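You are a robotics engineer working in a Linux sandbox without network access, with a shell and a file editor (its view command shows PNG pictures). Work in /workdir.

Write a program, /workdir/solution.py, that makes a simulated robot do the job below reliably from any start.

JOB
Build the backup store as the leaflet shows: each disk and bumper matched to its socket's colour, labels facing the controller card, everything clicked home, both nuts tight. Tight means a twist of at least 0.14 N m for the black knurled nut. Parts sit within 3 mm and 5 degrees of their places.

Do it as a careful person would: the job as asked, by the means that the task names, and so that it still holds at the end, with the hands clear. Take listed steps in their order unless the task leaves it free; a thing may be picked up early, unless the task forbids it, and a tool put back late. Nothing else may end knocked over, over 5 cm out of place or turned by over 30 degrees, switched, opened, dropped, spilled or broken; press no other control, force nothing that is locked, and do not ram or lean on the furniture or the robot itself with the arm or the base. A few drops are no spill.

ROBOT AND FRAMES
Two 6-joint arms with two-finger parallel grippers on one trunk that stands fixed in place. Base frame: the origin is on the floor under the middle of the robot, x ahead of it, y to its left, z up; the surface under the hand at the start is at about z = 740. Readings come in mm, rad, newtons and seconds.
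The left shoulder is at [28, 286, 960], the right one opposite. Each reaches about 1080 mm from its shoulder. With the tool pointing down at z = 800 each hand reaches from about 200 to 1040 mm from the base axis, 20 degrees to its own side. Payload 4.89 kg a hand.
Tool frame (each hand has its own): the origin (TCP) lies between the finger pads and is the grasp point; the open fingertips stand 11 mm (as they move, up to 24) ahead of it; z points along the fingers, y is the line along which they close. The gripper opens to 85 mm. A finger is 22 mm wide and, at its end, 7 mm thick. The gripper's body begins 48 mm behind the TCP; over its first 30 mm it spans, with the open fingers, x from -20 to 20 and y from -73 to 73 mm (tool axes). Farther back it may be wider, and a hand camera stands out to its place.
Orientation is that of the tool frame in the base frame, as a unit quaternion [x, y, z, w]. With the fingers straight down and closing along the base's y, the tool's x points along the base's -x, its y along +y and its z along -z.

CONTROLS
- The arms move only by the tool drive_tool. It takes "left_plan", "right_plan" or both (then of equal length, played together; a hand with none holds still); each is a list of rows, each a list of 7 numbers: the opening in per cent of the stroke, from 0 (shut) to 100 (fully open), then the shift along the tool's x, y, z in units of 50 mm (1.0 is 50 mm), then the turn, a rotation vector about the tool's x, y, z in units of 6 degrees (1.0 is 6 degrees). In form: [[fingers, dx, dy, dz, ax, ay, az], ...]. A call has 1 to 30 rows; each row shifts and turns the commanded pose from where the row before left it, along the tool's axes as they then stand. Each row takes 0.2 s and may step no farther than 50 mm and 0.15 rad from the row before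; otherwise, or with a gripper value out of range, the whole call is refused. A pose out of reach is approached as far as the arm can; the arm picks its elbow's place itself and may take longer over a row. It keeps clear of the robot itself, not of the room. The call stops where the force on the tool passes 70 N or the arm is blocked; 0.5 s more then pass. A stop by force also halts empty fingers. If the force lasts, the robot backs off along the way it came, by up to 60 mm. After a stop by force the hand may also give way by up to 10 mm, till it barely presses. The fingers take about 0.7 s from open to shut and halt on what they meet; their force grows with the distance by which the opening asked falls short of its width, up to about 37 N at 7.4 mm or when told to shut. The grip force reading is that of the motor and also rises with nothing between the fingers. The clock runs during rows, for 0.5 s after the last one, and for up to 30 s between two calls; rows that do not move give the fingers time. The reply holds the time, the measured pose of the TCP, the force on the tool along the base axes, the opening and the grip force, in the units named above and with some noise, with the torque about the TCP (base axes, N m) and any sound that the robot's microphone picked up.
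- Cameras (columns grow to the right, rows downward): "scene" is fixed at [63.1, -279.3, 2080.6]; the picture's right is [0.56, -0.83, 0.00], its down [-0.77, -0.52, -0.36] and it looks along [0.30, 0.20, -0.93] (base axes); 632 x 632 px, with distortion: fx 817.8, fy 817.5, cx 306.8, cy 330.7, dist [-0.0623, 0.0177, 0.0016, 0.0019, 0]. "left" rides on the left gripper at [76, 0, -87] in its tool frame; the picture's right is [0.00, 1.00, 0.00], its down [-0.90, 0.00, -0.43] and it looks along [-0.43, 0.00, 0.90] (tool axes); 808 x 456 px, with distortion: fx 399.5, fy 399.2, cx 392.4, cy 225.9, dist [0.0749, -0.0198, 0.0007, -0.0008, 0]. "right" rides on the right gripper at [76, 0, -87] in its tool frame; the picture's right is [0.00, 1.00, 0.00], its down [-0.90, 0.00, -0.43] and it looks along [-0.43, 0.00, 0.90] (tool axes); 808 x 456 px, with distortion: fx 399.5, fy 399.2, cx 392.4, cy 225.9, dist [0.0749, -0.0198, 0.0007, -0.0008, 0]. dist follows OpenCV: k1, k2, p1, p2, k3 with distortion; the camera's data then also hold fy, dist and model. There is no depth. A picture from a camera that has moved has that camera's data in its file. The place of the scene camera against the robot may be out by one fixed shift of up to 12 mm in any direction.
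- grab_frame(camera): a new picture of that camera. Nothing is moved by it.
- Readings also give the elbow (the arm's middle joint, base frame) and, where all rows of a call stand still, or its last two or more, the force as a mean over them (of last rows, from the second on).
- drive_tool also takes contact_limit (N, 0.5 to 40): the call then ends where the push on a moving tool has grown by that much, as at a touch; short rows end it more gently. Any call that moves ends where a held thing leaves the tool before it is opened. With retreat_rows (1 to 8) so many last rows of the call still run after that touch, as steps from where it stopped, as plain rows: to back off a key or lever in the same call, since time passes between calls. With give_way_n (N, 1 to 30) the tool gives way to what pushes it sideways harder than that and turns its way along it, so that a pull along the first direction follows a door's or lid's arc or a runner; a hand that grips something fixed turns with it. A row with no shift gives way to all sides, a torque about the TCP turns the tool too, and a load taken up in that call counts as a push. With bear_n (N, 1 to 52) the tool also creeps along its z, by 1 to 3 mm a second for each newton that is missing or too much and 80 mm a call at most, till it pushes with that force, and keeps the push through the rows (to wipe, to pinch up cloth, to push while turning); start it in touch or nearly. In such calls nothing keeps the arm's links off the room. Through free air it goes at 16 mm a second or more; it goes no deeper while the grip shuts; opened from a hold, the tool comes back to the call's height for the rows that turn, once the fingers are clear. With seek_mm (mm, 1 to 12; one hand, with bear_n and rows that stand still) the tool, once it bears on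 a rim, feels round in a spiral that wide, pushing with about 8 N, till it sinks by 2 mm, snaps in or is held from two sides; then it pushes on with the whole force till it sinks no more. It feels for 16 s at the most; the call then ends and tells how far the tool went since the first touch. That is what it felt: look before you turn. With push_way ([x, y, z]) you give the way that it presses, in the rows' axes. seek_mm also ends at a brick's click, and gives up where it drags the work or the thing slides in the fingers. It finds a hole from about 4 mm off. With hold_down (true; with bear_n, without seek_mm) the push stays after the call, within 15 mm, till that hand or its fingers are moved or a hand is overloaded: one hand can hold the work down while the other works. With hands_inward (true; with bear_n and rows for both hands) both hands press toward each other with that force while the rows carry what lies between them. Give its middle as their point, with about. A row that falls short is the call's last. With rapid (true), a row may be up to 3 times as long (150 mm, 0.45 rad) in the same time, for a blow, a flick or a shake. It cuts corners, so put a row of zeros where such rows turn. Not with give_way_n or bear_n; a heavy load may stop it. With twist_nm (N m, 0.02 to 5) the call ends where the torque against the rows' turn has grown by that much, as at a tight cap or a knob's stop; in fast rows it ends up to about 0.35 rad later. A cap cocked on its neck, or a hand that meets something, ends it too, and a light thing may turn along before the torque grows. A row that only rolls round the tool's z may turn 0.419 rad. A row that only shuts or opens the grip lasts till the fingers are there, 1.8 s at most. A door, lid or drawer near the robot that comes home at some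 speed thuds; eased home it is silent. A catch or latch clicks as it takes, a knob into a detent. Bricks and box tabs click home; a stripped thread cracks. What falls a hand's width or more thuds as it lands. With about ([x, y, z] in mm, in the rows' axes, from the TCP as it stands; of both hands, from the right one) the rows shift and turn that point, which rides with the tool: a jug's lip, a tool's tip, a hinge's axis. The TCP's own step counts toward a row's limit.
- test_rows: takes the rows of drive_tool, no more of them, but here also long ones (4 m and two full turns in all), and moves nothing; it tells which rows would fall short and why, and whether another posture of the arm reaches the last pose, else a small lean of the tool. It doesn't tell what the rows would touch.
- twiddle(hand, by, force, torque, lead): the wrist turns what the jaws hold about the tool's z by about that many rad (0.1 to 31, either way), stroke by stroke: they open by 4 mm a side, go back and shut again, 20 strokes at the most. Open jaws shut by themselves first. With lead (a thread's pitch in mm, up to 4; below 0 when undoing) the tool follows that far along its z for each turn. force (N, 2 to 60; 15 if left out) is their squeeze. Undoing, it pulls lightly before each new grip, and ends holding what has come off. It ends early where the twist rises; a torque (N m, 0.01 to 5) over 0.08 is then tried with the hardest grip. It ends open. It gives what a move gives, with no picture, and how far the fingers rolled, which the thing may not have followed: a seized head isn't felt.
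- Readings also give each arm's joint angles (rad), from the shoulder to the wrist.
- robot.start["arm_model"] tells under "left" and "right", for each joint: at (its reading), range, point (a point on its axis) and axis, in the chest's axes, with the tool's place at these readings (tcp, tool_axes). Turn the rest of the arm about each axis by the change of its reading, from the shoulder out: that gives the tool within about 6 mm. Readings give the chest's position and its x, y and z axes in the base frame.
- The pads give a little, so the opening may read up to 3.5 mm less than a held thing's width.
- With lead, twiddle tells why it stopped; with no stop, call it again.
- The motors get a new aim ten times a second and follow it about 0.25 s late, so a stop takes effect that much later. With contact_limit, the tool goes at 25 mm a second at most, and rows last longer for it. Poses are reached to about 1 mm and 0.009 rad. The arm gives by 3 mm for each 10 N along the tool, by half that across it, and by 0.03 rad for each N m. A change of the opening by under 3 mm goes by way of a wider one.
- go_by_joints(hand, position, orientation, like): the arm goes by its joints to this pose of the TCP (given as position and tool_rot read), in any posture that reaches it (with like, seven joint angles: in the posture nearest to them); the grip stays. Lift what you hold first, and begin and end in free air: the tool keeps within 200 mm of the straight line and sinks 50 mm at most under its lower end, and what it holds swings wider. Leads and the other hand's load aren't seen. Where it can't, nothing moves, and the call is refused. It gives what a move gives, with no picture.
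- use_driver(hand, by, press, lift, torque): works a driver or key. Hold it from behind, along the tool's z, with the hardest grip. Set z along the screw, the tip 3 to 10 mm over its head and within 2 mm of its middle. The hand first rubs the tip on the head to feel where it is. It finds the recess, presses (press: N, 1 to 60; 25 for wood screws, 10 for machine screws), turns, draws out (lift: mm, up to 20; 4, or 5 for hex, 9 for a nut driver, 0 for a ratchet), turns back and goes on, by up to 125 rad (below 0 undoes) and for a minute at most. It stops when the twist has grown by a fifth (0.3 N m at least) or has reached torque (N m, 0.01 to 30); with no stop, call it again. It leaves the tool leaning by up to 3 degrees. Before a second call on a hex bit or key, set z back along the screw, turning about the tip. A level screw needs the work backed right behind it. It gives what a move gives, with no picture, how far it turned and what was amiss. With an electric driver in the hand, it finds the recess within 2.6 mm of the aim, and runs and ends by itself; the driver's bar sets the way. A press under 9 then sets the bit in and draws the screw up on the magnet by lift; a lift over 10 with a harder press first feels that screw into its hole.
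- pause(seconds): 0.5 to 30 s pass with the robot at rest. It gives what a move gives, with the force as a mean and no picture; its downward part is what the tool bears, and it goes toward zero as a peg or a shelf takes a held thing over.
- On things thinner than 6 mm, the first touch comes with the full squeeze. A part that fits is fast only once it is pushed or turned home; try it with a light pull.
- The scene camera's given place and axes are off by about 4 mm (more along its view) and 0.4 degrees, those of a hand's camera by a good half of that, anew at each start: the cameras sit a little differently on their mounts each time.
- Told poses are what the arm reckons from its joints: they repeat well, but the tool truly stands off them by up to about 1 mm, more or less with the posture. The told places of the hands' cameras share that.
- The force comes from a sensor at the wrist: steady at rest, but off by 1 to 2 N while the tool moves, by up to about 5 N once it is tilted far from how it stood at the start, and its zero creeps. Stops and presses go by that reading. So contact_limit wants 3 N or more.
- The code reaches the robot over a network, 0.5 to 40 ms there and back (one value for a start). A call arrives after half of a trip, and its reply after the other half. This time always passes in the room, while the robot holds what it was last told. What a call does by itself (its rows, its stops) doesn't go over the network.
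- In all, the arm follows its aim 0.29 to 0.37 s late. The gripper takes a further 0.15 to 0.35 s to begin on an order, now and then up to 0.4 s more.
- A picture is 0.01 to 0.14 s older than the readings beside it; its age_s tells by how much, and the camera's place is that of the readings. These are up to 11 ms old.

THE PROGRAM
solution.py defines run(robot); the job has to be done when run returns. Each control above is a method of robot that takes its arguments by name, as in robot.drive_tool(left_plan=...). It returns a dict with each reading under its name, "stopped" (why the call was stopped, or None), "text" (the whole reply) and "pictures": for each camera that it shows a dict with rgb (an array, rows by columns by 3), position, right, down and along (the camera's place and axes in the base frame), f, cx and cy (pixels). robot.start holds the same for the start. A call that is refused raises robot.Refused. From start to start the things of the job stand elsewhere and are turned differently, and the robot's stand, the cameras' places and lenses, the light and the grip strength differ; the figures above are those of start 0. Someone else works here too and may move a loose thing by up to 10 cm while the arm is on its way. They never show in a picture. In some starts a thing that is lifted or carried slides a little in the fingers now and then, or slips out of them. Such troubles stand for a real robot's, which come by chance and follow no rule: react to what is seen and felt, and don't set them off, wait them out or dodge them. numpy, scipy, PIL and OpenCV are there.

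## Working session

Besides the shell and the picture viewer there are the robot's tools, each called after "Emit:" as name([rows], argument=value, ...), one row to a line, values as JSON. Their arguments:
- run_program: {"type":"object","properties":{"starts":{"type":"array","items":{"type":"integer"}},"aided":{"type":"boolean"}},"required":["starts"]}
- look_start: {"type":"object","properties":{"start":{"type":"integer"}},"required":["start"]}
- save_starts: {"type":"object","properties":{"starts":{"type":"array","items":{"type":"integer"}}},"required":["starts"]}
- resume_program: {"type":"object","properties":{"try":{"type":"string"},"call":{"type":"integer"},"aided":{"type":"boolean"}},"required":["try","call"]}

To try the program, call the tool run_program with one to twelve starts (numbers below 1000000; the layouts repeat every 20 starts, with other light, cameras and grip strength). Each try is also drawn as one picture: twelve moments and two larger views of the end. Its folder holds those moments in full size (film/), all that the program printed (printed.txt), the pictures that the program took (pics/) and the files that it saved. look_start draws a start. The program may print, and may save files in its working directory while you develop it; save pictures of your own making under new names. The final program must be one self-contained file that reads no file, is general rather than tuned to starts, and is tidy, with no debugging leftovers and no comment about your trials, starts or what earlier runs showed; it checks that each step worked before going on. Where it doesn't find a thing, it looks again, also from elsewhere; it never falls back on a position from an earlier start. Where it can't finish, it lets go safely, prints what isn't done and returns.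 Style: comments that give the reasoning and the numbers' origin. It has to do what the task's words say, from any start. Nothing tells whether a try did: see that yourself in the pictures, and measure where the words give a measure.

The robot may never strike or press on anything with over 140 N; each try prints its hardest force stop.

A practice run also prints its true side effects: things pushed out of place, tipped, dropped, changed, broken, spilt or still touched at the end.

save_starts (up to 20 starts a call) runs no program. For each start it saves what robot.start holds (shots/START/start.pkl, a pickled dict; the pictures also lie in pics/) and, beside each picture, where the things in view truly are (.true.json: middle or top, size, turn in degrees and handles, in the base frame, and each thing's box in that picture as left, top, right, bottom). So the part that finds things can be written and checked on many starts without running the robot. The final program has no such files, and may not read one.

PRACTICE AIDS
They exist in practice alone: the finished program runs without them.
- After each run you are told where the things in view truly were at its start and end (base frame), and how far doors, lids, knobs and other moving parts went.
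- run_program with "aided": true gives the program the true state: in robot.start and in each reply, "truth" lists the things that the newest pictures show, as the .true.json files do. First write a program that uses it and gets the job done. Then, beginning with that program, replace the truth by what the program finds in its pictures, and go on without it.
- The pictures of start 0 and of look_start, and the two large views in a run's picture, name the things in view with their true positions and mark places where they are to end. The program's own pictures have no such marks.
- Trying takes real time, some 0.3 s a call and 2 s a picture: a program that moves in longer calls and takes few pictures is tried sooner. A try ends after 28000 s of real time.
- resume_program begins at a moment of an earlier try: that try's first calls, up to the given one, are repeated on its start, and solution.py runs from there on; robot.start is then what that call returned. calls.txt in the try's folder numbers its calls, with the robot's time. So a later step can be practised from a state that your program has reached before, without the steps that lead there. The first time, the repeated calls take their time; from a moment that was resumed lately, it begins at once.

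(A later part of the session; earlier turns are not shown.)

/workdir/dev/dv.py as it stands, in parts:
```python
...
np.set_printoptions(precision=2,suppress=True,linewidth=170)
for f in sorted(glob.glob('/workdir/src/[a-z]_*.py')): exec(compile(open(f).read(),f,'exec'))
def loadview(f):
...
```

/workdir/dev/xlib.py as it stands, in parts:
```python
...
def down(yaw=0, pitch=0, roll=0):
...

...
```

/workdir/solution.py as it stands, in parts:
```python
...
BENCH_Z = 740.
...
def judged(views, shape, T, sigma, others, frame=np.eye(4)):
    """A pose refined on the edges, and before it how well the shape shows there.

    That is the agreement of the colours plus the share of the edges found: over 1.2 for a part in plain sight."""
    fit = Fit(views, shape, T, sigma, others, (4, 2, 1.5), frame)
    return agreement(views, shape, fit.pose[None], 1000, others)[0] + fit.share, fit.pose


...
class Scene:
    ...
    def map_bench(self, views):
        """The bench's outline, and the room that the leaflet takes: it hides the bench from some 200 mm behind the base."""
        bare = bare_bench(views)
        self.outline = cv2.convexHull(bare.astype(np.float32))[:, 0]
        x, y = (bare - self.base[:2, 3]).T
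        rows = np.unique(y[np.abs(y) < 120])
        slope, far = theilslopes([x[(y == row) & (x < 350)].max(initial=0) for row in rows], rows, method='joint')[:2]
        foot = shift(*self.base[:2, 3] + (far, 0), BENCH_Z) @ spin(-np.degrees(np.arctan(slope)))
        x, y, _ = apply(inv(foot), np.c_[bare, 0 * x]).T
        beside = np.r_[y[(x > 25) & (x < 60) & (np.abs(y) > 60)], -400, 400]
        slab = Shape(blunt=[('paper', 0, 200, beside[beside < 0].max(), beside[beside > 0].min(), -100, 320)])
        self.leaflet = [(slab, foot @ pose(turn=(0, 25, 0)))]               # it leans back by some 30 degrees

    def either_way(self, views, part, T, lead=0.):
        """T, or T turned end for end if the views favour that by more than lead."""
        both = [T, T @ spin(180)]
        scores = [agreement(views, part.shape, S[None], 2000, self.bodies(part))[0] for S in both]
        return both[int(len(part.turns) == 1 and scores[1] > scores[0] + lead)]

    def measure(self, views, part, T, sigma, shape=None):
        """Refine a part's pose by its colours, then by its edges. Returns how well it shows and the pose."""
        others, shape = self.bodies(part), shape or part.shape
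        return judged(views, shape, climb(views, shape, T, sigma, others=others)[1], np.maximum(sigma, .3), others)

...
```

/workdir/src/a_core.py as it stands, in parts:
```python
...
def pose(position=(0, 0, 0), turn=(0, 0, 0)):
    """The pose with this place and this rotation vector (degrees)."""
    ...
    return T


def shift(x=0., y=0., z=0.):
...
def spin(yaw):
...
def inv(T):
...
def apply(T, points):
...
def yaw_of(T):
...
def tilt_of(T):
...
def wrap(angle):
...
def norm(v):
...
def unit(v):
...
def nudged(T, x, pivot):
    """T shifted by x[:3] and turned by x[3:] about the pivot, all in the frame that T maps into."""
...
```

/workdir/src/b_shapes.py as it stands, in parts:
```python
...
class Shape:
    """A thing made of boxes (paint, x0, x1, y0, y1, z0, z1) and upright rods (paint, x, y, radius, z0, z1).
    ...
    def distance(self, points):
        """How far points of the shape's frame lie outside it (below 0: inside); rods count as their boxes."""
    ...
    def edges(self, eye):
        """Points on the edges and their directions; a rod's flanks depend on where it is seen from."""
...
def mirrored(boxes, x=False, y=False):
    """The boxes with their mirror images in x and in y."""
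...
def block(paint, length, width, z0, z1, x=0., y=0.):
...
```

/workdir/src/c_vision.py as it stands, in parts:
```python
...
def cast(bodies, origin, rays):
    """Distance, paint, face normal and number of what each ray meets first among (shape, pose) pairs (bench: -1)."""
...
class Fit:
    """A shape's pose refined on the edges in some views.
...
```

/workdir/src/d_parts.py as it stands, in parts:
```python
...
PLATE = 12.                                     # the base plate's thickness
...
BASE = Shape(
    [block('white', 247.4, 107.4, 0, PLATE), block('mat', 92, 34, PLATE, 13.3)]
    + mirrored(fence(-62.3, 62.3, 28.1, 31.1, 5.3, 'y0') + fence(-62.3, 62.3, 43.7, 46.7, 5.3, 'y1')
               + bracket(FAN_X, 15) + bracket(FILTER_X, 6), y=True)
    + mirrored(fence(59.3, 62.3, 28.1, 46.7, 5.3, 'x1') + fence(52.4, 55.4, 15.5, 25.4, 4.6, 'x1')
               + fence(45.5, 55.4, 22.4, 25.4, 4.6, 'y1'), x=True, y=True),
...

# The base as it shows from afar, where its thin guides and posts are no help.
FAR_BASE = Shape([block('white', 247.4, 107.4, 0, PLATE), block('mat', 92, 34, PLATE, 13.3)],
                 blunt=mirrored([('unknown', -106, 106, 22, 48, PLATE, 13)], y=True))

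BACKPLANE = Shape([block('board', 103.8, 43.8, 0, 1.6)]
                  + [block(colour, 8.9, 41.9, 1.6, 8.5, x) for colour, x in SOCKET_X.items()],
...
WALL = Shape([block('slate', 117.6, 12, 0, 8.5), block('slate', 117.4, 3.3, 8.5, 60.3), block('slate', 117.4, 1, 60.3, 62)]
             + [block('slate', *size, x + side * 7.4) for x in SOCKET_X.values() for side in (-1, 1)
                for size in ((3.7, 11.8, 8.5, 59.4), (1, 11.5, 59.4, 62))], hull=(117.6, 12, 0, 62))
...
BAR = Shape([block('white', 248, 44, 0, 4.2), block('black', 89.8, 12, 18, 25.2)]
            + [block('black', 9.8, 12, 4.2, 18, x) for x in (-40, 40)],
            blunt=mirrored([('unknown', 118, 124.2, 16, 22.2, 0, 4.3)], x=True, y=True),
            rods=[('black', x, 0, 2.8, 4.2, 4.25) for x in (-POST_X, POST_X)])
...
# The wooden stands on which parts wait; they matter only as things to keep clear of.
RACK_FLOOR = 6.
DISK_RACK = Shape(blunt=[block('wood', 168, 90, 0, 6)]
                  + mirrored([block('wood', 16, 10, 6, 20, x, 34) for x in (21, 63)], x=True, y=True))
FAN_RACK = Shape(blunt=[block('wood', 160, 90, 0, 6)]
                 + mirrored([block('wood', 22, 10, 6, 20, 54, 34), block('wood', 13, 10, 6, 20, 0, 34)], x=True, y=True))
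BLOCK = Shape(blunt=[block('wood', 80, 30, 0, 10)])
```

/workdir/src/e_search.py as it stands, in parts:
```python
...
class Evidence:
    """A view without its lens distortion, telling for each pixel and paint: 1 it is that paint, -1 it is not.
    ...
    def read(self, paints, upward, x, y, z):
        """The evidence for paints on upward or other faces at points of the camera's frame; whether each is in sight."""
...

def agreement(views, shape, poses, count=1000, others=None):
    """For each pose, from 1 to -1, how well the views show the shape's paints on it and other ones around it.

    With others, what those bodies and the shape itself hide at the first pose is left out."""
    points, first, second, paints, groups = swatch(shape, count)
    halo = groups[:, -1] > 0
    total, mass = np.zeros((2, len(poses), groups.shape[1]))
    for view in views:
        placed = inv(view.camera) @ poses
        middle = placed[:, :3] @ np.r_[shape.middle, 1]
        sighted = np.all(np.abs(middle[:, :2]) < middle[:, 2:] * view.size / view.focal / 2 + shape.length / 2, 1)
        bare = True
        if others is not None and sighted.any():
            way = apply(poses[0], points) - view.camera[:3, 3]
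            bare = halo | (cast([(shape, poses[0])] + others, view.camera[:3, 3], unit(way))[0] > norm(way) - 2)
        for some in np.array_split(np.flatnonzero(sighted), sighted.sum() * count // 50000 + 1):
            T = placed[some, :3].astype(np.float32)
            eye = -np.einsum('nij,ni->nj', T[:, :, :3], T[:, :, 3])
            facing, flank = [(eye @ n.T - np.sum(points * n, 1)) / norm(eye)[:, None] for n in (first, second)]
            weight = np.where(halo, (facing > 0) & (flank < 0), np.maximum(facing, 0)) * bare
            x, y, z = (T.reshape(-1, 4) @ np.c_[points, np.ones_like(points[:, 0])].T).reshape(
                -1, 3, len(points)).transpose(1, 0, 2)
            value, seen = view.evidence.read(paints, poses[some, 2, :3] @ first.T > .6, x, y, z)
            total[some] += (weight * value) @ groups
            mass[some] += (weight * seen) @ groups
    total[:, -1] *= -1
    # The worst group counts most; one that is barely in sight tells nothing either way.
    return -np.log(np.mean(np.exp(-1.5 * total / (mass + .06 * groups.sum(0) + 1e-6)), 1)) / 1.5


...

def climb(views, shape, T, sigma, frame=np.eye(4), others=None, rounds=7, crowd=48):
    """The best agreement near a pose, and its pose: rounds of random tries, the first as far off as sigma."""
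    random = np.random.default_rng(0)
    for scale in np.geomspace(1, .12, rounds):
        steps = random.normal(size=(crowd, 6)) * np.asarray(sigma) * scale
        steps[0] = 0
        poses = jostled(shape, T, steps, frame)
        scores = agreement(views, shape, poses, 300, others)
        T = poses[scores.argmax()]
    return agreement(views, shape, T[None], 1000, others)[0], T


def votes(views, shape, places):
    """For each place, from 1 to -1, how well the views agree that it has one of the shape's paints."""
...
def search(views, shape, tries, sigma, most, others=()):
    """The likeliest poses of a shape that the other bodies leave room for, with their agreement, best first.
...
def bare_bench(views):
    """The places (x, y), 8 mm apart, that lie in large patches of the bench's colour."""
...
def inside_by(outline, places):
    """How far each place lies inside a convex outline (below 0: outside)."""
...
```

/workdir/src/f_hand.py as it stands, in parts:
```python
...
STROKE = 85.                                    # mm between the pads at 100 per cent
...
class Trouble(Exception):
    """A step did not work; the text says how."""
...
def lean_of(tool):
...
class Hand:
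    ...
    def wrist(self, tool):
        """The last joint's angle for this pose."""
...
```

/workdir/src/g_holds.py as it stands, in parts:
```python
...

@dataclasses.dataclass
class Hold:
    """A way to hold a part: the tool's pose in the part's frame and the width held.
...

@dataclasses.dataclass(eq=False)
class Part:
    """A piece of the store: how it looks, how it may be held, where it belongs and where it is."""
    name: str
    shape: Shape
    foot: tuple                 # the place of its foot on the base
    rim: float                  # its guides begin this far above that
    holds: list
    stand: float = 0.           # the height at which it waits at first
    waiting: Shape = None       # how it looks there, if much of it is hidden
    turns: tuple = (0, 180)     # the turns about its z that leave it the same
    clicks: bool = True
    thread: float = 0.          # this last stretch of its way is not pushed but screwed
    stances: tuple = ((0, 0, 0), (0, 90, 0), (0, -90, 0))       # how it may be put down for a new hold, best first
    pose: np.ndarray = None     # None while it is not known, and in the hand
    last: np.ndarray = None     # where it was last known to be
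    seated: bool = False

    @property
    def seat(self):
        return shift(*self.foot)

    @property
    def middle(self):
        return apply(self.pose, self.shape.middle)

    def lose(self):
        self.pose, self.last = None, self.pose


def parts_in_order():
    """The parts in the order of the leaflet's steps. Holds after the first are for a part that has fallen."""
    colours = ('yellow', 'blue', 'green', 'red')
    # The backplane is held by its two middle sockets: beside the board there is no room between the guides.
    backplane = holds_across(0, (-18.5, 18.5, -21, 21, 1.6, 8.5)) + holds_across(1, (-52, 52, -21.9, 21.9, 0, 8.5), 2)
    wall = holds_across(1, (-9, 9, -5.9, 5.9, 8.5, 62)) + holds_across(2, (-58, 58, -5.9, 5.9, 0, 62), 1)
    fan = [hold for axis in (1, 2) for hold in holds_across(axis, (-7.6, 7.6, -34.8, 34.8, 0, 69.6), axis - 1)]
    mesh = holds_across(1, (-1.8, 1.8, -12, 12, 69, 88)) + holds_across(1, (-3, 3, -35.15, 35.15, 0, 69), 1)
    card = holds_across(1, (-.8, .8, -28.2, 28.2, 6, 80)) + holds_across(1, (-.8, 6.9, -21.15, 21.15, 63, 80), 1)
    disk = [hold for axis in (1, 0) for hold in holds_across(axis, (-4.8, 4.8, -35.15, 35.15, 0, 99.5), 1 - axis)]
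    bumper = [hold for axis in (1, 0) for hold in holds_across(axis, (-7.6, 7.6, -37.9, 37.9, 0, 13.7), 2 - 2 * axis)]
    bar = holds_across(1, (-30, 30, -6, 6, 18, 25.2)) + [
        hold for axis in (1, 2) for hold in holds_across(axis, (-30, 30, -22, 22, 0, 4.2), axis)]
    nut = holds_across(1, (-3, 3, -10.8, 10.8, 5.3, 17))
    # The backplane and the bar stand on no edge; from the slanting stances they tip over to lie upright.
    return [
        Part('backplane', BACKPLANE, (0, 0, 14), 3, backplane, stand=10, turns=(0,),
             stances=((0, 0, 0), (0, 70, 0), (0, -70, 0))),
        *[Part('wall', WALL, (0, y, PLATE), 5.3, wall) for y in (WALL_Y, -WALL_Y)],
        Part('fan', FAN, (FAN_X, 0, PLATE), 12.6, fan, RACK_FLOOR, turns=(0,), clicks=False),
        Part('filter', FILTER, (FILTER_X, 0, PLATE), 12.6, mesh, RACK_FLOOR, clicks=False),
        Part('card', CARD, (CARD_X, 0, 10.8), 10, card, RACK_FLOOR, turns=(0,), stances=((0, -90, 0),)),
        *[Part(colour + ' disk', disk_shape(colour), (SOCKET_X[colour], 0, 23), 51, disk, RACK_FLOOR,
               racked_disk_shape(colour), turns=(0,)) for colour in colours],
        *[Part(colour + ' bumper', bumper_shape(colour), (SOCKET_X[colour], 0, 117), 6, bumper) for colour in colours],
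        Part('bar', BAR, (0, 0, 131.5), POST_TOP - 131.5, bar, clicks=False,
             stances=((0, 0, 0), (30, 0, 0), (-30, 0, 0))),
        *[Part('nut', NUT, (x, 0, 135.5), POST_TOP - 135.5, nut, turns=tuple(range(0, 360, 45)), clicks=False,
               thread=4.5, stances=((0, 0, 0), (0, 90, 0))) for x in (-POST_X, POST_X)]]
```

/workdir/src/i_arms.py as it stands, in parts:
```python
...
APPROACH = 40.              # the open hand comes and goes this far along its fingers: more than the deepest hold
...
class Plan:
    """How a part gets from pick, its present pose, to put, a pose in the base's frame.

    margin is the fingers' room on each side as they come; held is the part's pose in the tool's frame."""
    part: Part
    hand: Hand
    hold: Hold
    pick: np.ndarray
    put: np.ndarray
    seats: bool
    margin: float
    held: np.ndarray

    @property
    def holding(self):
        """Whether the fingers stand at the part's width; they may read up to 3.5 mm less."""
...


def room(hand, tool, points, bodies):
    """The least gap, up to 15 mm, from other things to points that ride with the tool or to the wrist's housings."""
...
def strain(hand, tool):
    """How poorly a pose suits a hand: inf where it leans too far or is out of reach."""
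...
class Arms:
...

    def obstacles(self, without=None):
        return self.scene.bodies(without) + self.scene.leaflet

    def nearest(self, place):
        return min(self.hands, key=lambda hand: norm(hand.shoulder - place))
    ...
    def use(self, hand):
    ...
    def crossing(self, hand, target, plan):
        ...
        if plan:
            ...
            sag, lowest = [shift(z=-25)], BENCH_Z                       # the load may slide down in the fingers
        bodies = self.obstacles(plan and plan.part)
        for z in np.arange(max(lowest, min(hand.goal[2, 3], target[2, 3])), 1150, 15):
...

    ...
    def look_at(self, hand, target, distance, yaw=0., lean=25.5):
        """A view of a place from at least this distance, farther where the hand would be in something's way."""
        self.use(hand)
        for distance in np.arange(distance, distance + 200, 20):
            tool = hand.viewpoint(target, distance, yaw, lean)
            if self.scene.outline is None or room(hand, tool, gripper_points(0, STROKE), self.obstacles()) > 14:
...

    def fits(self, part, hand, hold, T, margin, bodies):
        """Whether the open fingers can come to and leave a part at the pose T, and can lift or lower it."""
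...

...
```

```bash
cd /workdir && python3 - <<'E'
def sub(f,a,b,n=1):
    s=open('src/'+f).read(); assert s.count(a)>=1,(f,a); open('src/'+f,'w').write(s.replace(a,b) if n==0 else s.replace(a,b,n))
sub('g_holds.py',"turns=(0,), stances=((0, -90, 0),)),","turns=(0,),\n             stances=((0, -90, 0), (0, 90, 0))),")
sub('g_holds.py',"""    last: np.ndarray = None     # where it was last known to be
""","""    last: np.ndarray = None     # where it was last known to be
    slot: np.ndarray = None     # its pose in the rack, if it came from one
""")
sub('e_search.py',"others=None, rounds=7, crowd=48):","others=None):")
sub('e_search.py',"""    for scale in np.geomspace(1, .12, rounds):
        steps = random.normal(size=(crowd, 6)) * np.asarray(sigma) * scale
""","""    for scale in np.geomspace(1, .12, 7 if min(sigma) < 1 else 14):
        steps = random.normal(size=(48, 6)) * np.asarray(sigma) * scale
""")
sub('d_parts.py',"RACK_FLOOR = 6.\n","RACK_FLOOR, RACK_RIM = 6., 14.\n")
E
cat > src/h_scene.py <<'E'


# ------------------------------------------------------------------ what is where

UPRIGHT, TUMBLED = (2.5, 2.5, 0, 0, 0, 4), (4, 4, 4, 9, 9, 9)       # how far the tries of a search lie apart
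SHOWS = .95                 # a part counts as found from this measure on; look-alikes stay under about 1
STANCES = [pose(turn=turn) for turn in ((0, 0, 0), (0, 90, 0), (0, -90, 0), (90, 0, 0), (-90, 0, 0), (180, 0, 0))]


def grid_around(centre, radius, step):
    places = np.stack(np.meshgrid(*[np.arange(-radius, radius + 1, step)] * 2), -1).reshape(-1, 2)
    return places[norm(places) <= radius] + centre[:2]


def at_height(places, z):
    return np.c_[places, np.full(len(places), z)]


def standing(shape, stance):
    """The pose in which a shape, turned so, rests at z = 0 with the middle of its hull over the origin."""
    return shift(*-apply(stance, shape.hull.mean(0))[:2], -apply(stance, shape.corners)[:, 2].min()) @ stance


def settled(shape, T, floor=BENCH_Z):
    """T set level if it is nearly so, and on the floor if it is nearly there: that is truer than any picture.

    The shape's middle, which is the best measured, stays put."""
    if not len(shape.boxes) and 20 < tilt_of(T) < 160:
        T = T @ spin(np.degrees(np.arctan2(T[2, 1], T[2, 0])))          # a round thing is given a level y
    up = max((T[:3, :3] @ stance[2, :3] for stance in STANCES), key=lambda axis: axis[2])
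    if up[2] < np.cos(np.radians(4 if shape.length > 50 else 10)):
        return T
    T = nudged(T, np.r_[0, 0, 0, np.degrees(np.cross(up, (0, 0, 1)))], apply(T, shape.middle))
    gap = apply(T, shape.corners)[:, 2].min() - floor
    return shift(z=-gap) @ T if abs(gap) < 3 else T


def lying_tries(views, shape, stance, floors):
    """What search has to try for a shape that rests in this way on one of these points."""
    middles = floors + apply(standing(shape, stance), shape.hull.mean(0))
    vote = votes(views, shape, middles)
    likeliest = np.argsort(-vote)[:15000]
    return (np.array([(spin(yaw) @ stance)[:3, :3] for yaw in range(0, 360, 15 if shape.length < 90 else 10)]),
            middles[likeliest[vote[likeliest] > 0]])


def tumbled_tries(views, shape, centre, radius):
    """What search has to try for a shape that leans on things: all turns, near the hearts of the clouds of its paints."""
    step = 6. if radius < 300 else 9.
    span = np.arange(-radius, radius, step)
    cells = np.stack(np.meshgrid(centre[0] + span, centre[1] + span, BENCH_Z + np.arange(3, 170, step)), -1)
    vote = np.reshape([votes(views, shape, row.reshape(-1, 3)) for row in cells], cells.shape[:3])
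    cloud = ndimage.gaussian_filter(np.maximum(vote, 0) ** 2, shape.length / 7 / step, mode='constant')
    peak = (cloud == ndimage.maximum_filter(cloud, 5)) & (cloud > .25 * cloud.max())
    around = np.array(list(itertools.product(range(-2, 3), range(-2, 3), range(-3, 4)))) * min(shape.length / 12, 7)
    turns = Rotation.random(1500, 0).as_matrix()                        # some 12 degrees from any turn
    return [(turns, heart + around) for heart in cells[peak][np.argsort(-cloud[peak])[:4]]]


def twins(shape):
    """The turns about its middle after which a shape fills about the same box."""
    size, turns = np.ptp(shape.bounds, axis=0), Rotation.create_group('O')
    return [nudged(np.eye(4), np.r_[0, 0, 0, turn.as_rotvec(degrees=True)], shape.middle) for turn in turns
            if np.abs(np.abs(turn.apply(size)) - size).max() < 5]


def judged(views, shape, T, sigma, others, frame=np.eye(4)):
    """A pose refined on the edges, and before it how well the shape shows there.

    That is the agreement of the colours plus the share of the edges found: over 1.2 for a part in plain sight."""
    fit = Fit(views, shape, T, sigma, others, (4, 2, 1.5), frame)
    return agreement(views, shape, fit.pose[None], 1000, others)[0] + fit.share, fit.pose


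def best(candidates):
    return max(candidates, key=lambda candidate: candidate[0], default=(-1., None))


class Scene:
    """What is known of the bench: where it is bare, its outline, the leaflet, the base, the stands and the parts."""

    def __init__(self):
        self.parts = parts_in_order()
        self.bare, self.outline, self.base, self.stands, self.leaflet = None, None, None, [], []

    def place(self, part):
        return self.base @ part.seat if part.seated else part.pose

    def bodies(self, without=None):
        return [(BASE, self.base)] + self.stands + [(part.shape, self.place(part)) for part in self.parts
                                                    if part is not without and self.place(part) is not None]

    def obstacles(self, without=None):
        return self.bodies(without) + self.leaflet

    def in_seat(self, part, T):
        """Whether a part at the pose T stands in its guides, the right way round."""
        off = inv(self.base @ part.seat) @ T
        turned = 0 if part.thread else min(abs(wrap(yaw_of(off) - turn)) for turn in part.turns)
        return norm(off[:2, 3]) < 3 and -3 < off[2, 3] < part.rim - 2 and max(tilt_of(off), turned) < 7

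    def find_base(self, views):
        """Search the views for the base, less what the seated parts cover of it. True if found."""
        covered = [('unknown', *apply(part.seat, part.shape.bounds).T.ravel() + (-4, 4, -4, 4, 0, 0))
                   for part in self.parts if part.seated]
        shape, floors = far_base_shape(covered), at_height(grid_around(np.array([600., 0.]), 450, 8.), BENCH_Z)
        score, T = best(search(views, shape, [lying_tries(views, shape, STANCES[0], floors)], UPRIGHT, 4))
        if score > (.2 if covered else .5):
            self.base = T
        return self.base is T

    def follow_base(self, views, load=(), loose=1):
        """Refit the base with what is seated on it: it lies loose and creeps. False if it is not about where it was.

        The walls only hide things here: their dark ribs give poor edges."""
        riders = [part for part in self.parts if part.seated and part.shape is not WALL]
        others = [(part.shape, self.place(part)) for part in self.parts
                  if part not in riders and self.place(part) is not None]
        fit = Fit(views, BASE, settled(BASE, self.base), (1.2 * loose, 1.2 * loose, .4, .03, .03, .4 * loose),
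                  others + list(load), (12, 6, 3, 1.5)[loose == 1:], riders=[(part.shape, part.seat) for part in riders])
        if fit.share > .35:
            self.base = fit.pose
        return fit.share > .35

    def map_bench(self, views):
        """The bench's outline, and the room that the leaflet takes: it hides the bench from some 200 mm behind the base."""
        self.bare = bare_bench(views)
        self.outline = cv2.convexHull(self.bare.astype(np.float32))[:, 0]
        x, y = (self.bare - self.base[:2, 3]).T
        rows = np.unique(y[np.abs(y) < 120])
        slope, far = theilslopes([x[(y == row) & (x < 350)].max(initial=0) for row in rows], rows, method='joint')[:2]
        foot = shift(*self.base[:2, 3] + (far, 0), BENCH_Z) @ spin(-np.degrees(np.arctan(slope)))
        x, y, _ = apply(inv(foot), at_height(self.bare, 0)).T
        beside = np.r_[y[(x > 25) & (x < 60) & (np.abs(y) > 60)], -400, 400]
        slab = Shape(blunt=[('unknown', 0, 200, beside[beside < 0].max(), beside[beside > 0].min(), -100, 320)])
        self.leaflet = [(slab, foot @ pose(turn=(0, 25, 0)))]               # it leans back by some 30 degrees

    def open_spots(self, part):
        """A few places where a part can be put down: well within reach, and with much bare bench around."""
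        places = self.bare[(np.abs(self.bare[:, 0] - 500) < 200) & (np.abs(self.bare[:, 1]) < 450)]
        bare = KDTree(self.bare).query_ball_point(places, 70, return_length=True) / 240     # 240 places fill 70 mm
        gaps = [shape.distance(apply(inv(T), at_height(places, BENCH_Z + 8))) for shape, T in self.obstacles(part)]
        merit, spots = np.minimum(np.min(gaps, 0), 110) + 150 * np.minimum(bare, .97), []
        for _ in range(3):
            spots.append(shift(*places[merit.argmax()], BENCH_Z))
            merit[norm(places - places[merit.argmax()]) < 150] = 0
        return spots

    def either_way(self, views, part, T, lead=0.):
        """T, or T turned end for end if the views favour that by more than lead."""
        both = [T, T @ spin(180)]
        scores = [agreement(views, part.shape, S[None], 2000, self.bodies(part))[0] for S in both]
        return both[int(len(part.turns) == 1 and scores[1] > scores[0] + lead)]

    def right_way(self, views, part, T):
        """Of T and its twins, the one that the views favour. Edges count by number: a plain side explains less."""
        shape, others = part.shape, self.bodies(part)
        fits = [Fit(views, shape, T @ twin, (1.5, 1.5, 1.5, 2, 2, 2), others, (4, 2, 1.5)) for twin in twins(shape)]
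        most = max(fit.expected for fit in fits) + 10
        return best([(agreement(views, shape, fit.pose[None], 2000, others)[0] + (fit.found - fit.expected / 2) / most,
                      fit.pose) for fit in fits])[1]

    def measure(self, views, part, T, sigma, shape=None):
        """Refine a part's pose by its colours, then by its edges. Returns how well it shows and the pose."""
        others, shape = self.bodies(part), shape or part.shape
        return judged(views, shape, climb(views, shape, T, sigma, others=others)[1], np.maximum(sigma, .3), others)

    def on_bench(self, centre, radius, step):
        places = grid_around(centre, radius, step)
        return places[inside_by(self.outline, places) > -25]        # the bench has a rim of another colour

    def find(self, part, views):
        """Search the views for a part that stands as at the start, under no other known thing. True if found."""
        shape, floor = part.waiting or part.shape, BENCH_Z + part.stand
        places = self.on_bench(self.base[:3, 3], 620, 8. if shape is BAR else 4.)
        for other, T in self.obstacles(part):
            if other not in dict(self.stands) or not part.stand:
                own = apply(inv(T), at_height(places, BENCH_Z + 8))
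                places = places[~np.all((own > other.bounds[0] - 3) & (own < other.bounds[1] + 3), 1)]
        found = search(views, shape, [lying_tries(views, shape, STANCES[0], at_height(places, floor))], UPRIGHT, 8,
                       self.bodies(part))
        shows, T = best([self.measure(views, part, T, (1, 1, .3, 1, 1, 1), shape)
                         for score, T in found[:5] if score > found[0][0] - .25])
        if shows > SHOWS:
            part.pose = settled(shape, T, floor)
        return shows > SHOWS

    def find_all(self, views):
        """Search for every part; the plainest first, which rule out places for the rest."""
        for kind in ('backplane', 'disk', 'filter', 'fan', 'bar', 'bumper', 'wall', 'card', 'nut'):
            some = [part for part in self.parts if part.name.endswith(kind)]
            found = [part.pose for part in some if self.find(part, views)]
            stand = dict(disk=DISK_RACK, filter=FAN_RACK, backplane=BLOCK).get(kind)
            if stand and len(found) == len(some):
                self.stands.append((stand, shift(*np.mean(found, 0)[:2, 3], BENCH_Z) @ spin(yaw_of(found[0]))))
        for part in self.parts:
            if part.pose is not None:
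                part.pose = self.either_way(views, part, part.pose)

    def sightings(self, part, views, centre, radius):
        """Poses in which the views may show a part that has been moved or has fallen, the likeliest first."""
        shape, others = part.shape, self.obstacles(part)
        for view in views:
            view.evidence = Evidence(view, others)
        sky = np.r_[centre[:2], 1e5]
        rays = unit(at_height(self.on_bench(centre, radius, 8. if shape is BAR else 4.), BENCH_Z) - sky)
        floors = sky + rays * cast(others, sky, rays)[0][:, None]
        tries = [lying_tries(views, shape, stance, floors) for stance in STANCES]
        found = search(views, shape, tries + tumbled_tries(views, shape, centre, radius), TUMBLED, 12, others)
        # A part that slips over its slot or its seat mostly drops into it.
        guesses = [T for _, T in found[:6]] + [T for T in (part.slot, self.base @ part.seat) if T is not None]
        seen = sorted((self.measure(views, part, T, (1, 1, 1, 2, 2, 2)) for T in guesses), key=lambda s: -s[0])
        poses = []
        for shows, T in seen:
            if shows > .5 and all(norm(apply(T, shape.middle) - apply(S, shape.middle)) > 10 for S in poses):
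                poses.append(T)
        return poses
E
python3 - <<'E'
def sub(f,a,b,n=1):
    s=open('/workdir/src/'+f).read(); assert s.count(a)>=1,(f,a); open('/workdir/src/'+f,'w').write(s.replace(a,b) if n==0 else s.replace(a,b,n))
sub('d_parts.py','''# The base as it shows from afar, where its thin guides and posts are no help.
FAR_BASE = Shape([block('white', 247.4, 107.4, 0, PLATE), block('mat', 92, 34, PLATE, 13.3)],
                 blunt=mirrored([('unknown', -106, 106, 22, 48, PLATE, 13)], y=True))

''','''
def far_base_shape(covered):
    """The base as it shows from afar, where its thin guides and posts are no help, less some boxes that cover it."""
    return Shape([block('white', 247.4, 107.4, 0, PLATE), block('mat', 92, 34, PLATE, 13.3)],
                 blunt=mirrored([('unknown', -106, 106, 22, 48, PLATE, 13)], y=True) + covered)


''')
sub('i_arms.py','''    """How a part gets from pick, its present pose, to put, a pose in the base's frame.

    margin is the fingers' room on each side as they come; held is the part's pose in the tool's frame."""
    part: Part
    hand: Hand
    hold: Hold
    pick: np.ndarray
    put: np.ndarray
    seats: bool
    margin: float
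    held: np.ndarray

''','''    """How a part gets from pick, its present pose, to put: a pose in the base's frame, in its seat or aside."""
    part: Part
    hand: Hand
    hold: Hold
    pick: np.ndarray
    put: np.ndarray
    seats: bool
    margin: float               # the fingers' room on each side as they come
    gripped: np.ndarray         # the part's pose in the tool's frame, as it was taken or has slid since
    held: np.ndarray            # that pose as the latest picture refines it
    may_swing: bool             # whether its weight or a push may have turned it between the pads

    @property
    def rim(self):
        return self.part.rim if self.seats else RACK_RIM

''')
sub('i_arms.py','''    def obstacles(self, without=None):
        return self.scene.bodies(without) + self.scene.leaflet

''','')
sub('i_arms.py','self.obstacles(','self.scene.obstacles(',0)
sub('i_arms.py','''        self.use(hand)
        for distance''','''        self.use(hand)
        hand.aim = STROKE
        for distance''')
s=open('/workdir/src/i_arms.py').read()
s=s[:s.index('    def fits(')]+'''    def fits(self, part, hand, hold, T, margin):
        """Whether the open fingers can come to and leave a part at the pose T, and can lift or lower it."""
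        tool, points, bodies = T @ hold.tool, hold.points(margin), self.scene.obstacles(part)
        return (all(room(hand, tool @ shift(z=-back), points, bodies + [(part.shape, T)]) > .7
                    for back in np.linspace(0, APPROACH, 4))
                and all(room(hand, shift(z=up) @ tool, points, bodies) > .7 for up in (15, 30, 60)))

    def plan(self, part, start, places, hands, seats=False):
        """The least strained plan that takes a part from start to one of the places and touches nothing, or None."""
        picks, options = [start @ spin(turn) for turn in part.turns if turn < 180], []
        for hand, hold in itertools.product(hands, part.holds):
            if seats and part.thread and lean_of(hold.tool) > 1:
                continue                    # the wrist has to turn about the nut's axis
            before = [strain(hand, T @ hold.tool) for T in picks]
            after = [strain(hand, T @ hold.tool) for T in places] if min(before) < np.inf else []
            for (i, first), (j, second) in itertools.product(enumerate(before), enumerate(after)):
                if first + second < np.inf:
                    turn = abs(hand.wrist(picks[i] @ hold.tool) - hand.wrist(places[j] @ hold.tool))
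                    options.append((hold.cost + first + second + turn / 500, hand, hold, i, j))

        @functools.cache
        def fits(hand, hold, number, margin):
            return self.fits(part, hand, hold, (picks + places)[number], margin)

        for _, hand, hold, i, j in sorted(options, key=lambda option: option[0]):
            if fits(hand, hold, i, 4) and fits(hand, hold, len(picks) + j, 3.5):
                return Plan(part, hand, hold, picks[i], inv(self.scene.base) @ places[j], seats,
                            7 if fits(hand, hold, i, 7) else 4, inv(hold.tool), inv(hold.tool), tilt_of(start) > 10)
        return None

    def to_seat(self, part, start, hands):
        return self.plan(part, start, [self.scene.base @ part.seat @ spin(turn) for turn in part.turns], hands, True)

    def rests(self, part):
        """Groups of poses in which a part can be put down, best first: in its slot, then in each stance in the open."""
        if part.slot is not None:
            yield [part.slot @ spin(turn) for turn in (0, 180)]
        spots = self.scene.open_spots(part)
        for stance, spot in itertools.product(part.stances, spots):
            yield [spot @ spin(yaw) @ standing(part.shape, pose(turn=stance)) for yaw in range(0, 360, 30)]

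    def choose(self, part, first):
        """A plan that seats the part, with the hand named first if that will do; else one that frees a better hold."""
        plan = self.to_seat(part, part.pose, first) or self.to_seat(part, part.pose, self.hands)
        if plan:
            return plan
        for places in self.rests(part):
            some = self.plan(part, part.pose, places, self.hands)
            if some:
                onward = self.plan(part, part.pose, [T for T in places if self.to_seat(part, T, self.hands)], self.hands)
                if onward:
                    return onward
                if not plan and places[0][2, :3] @ part.pose[2, :3] < .8:
                    plan = some             # no seat is in reach from there yet, but it lies another way
        if not plan:
            raise Trouble('there is no way to take hold of it')
        return plan

    def aside(self, plan):
        """Change a plan so that its part, held as it is, is put down."""
        part, hand, hold = plan.part, plan.hand, plan.hold
        place = next((T for places in self.rests(part) for T in places
                      if strain(hand, T @ hold.tool) < np.inf and self.fits(part, hand, hold, T, 3.5)), plan.pick)
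        plan.put, plan.seats = inv(self.scene.base) @ place, False
'''
open('/workdir/src/i_arms.py','w').write(s)
sub('g_holds.py',"@dataclasses.dataclass\nclass Hold","@dataclasses.dataclass(eq=False)\nclass Hold")
E
```

```text
(no output)
```

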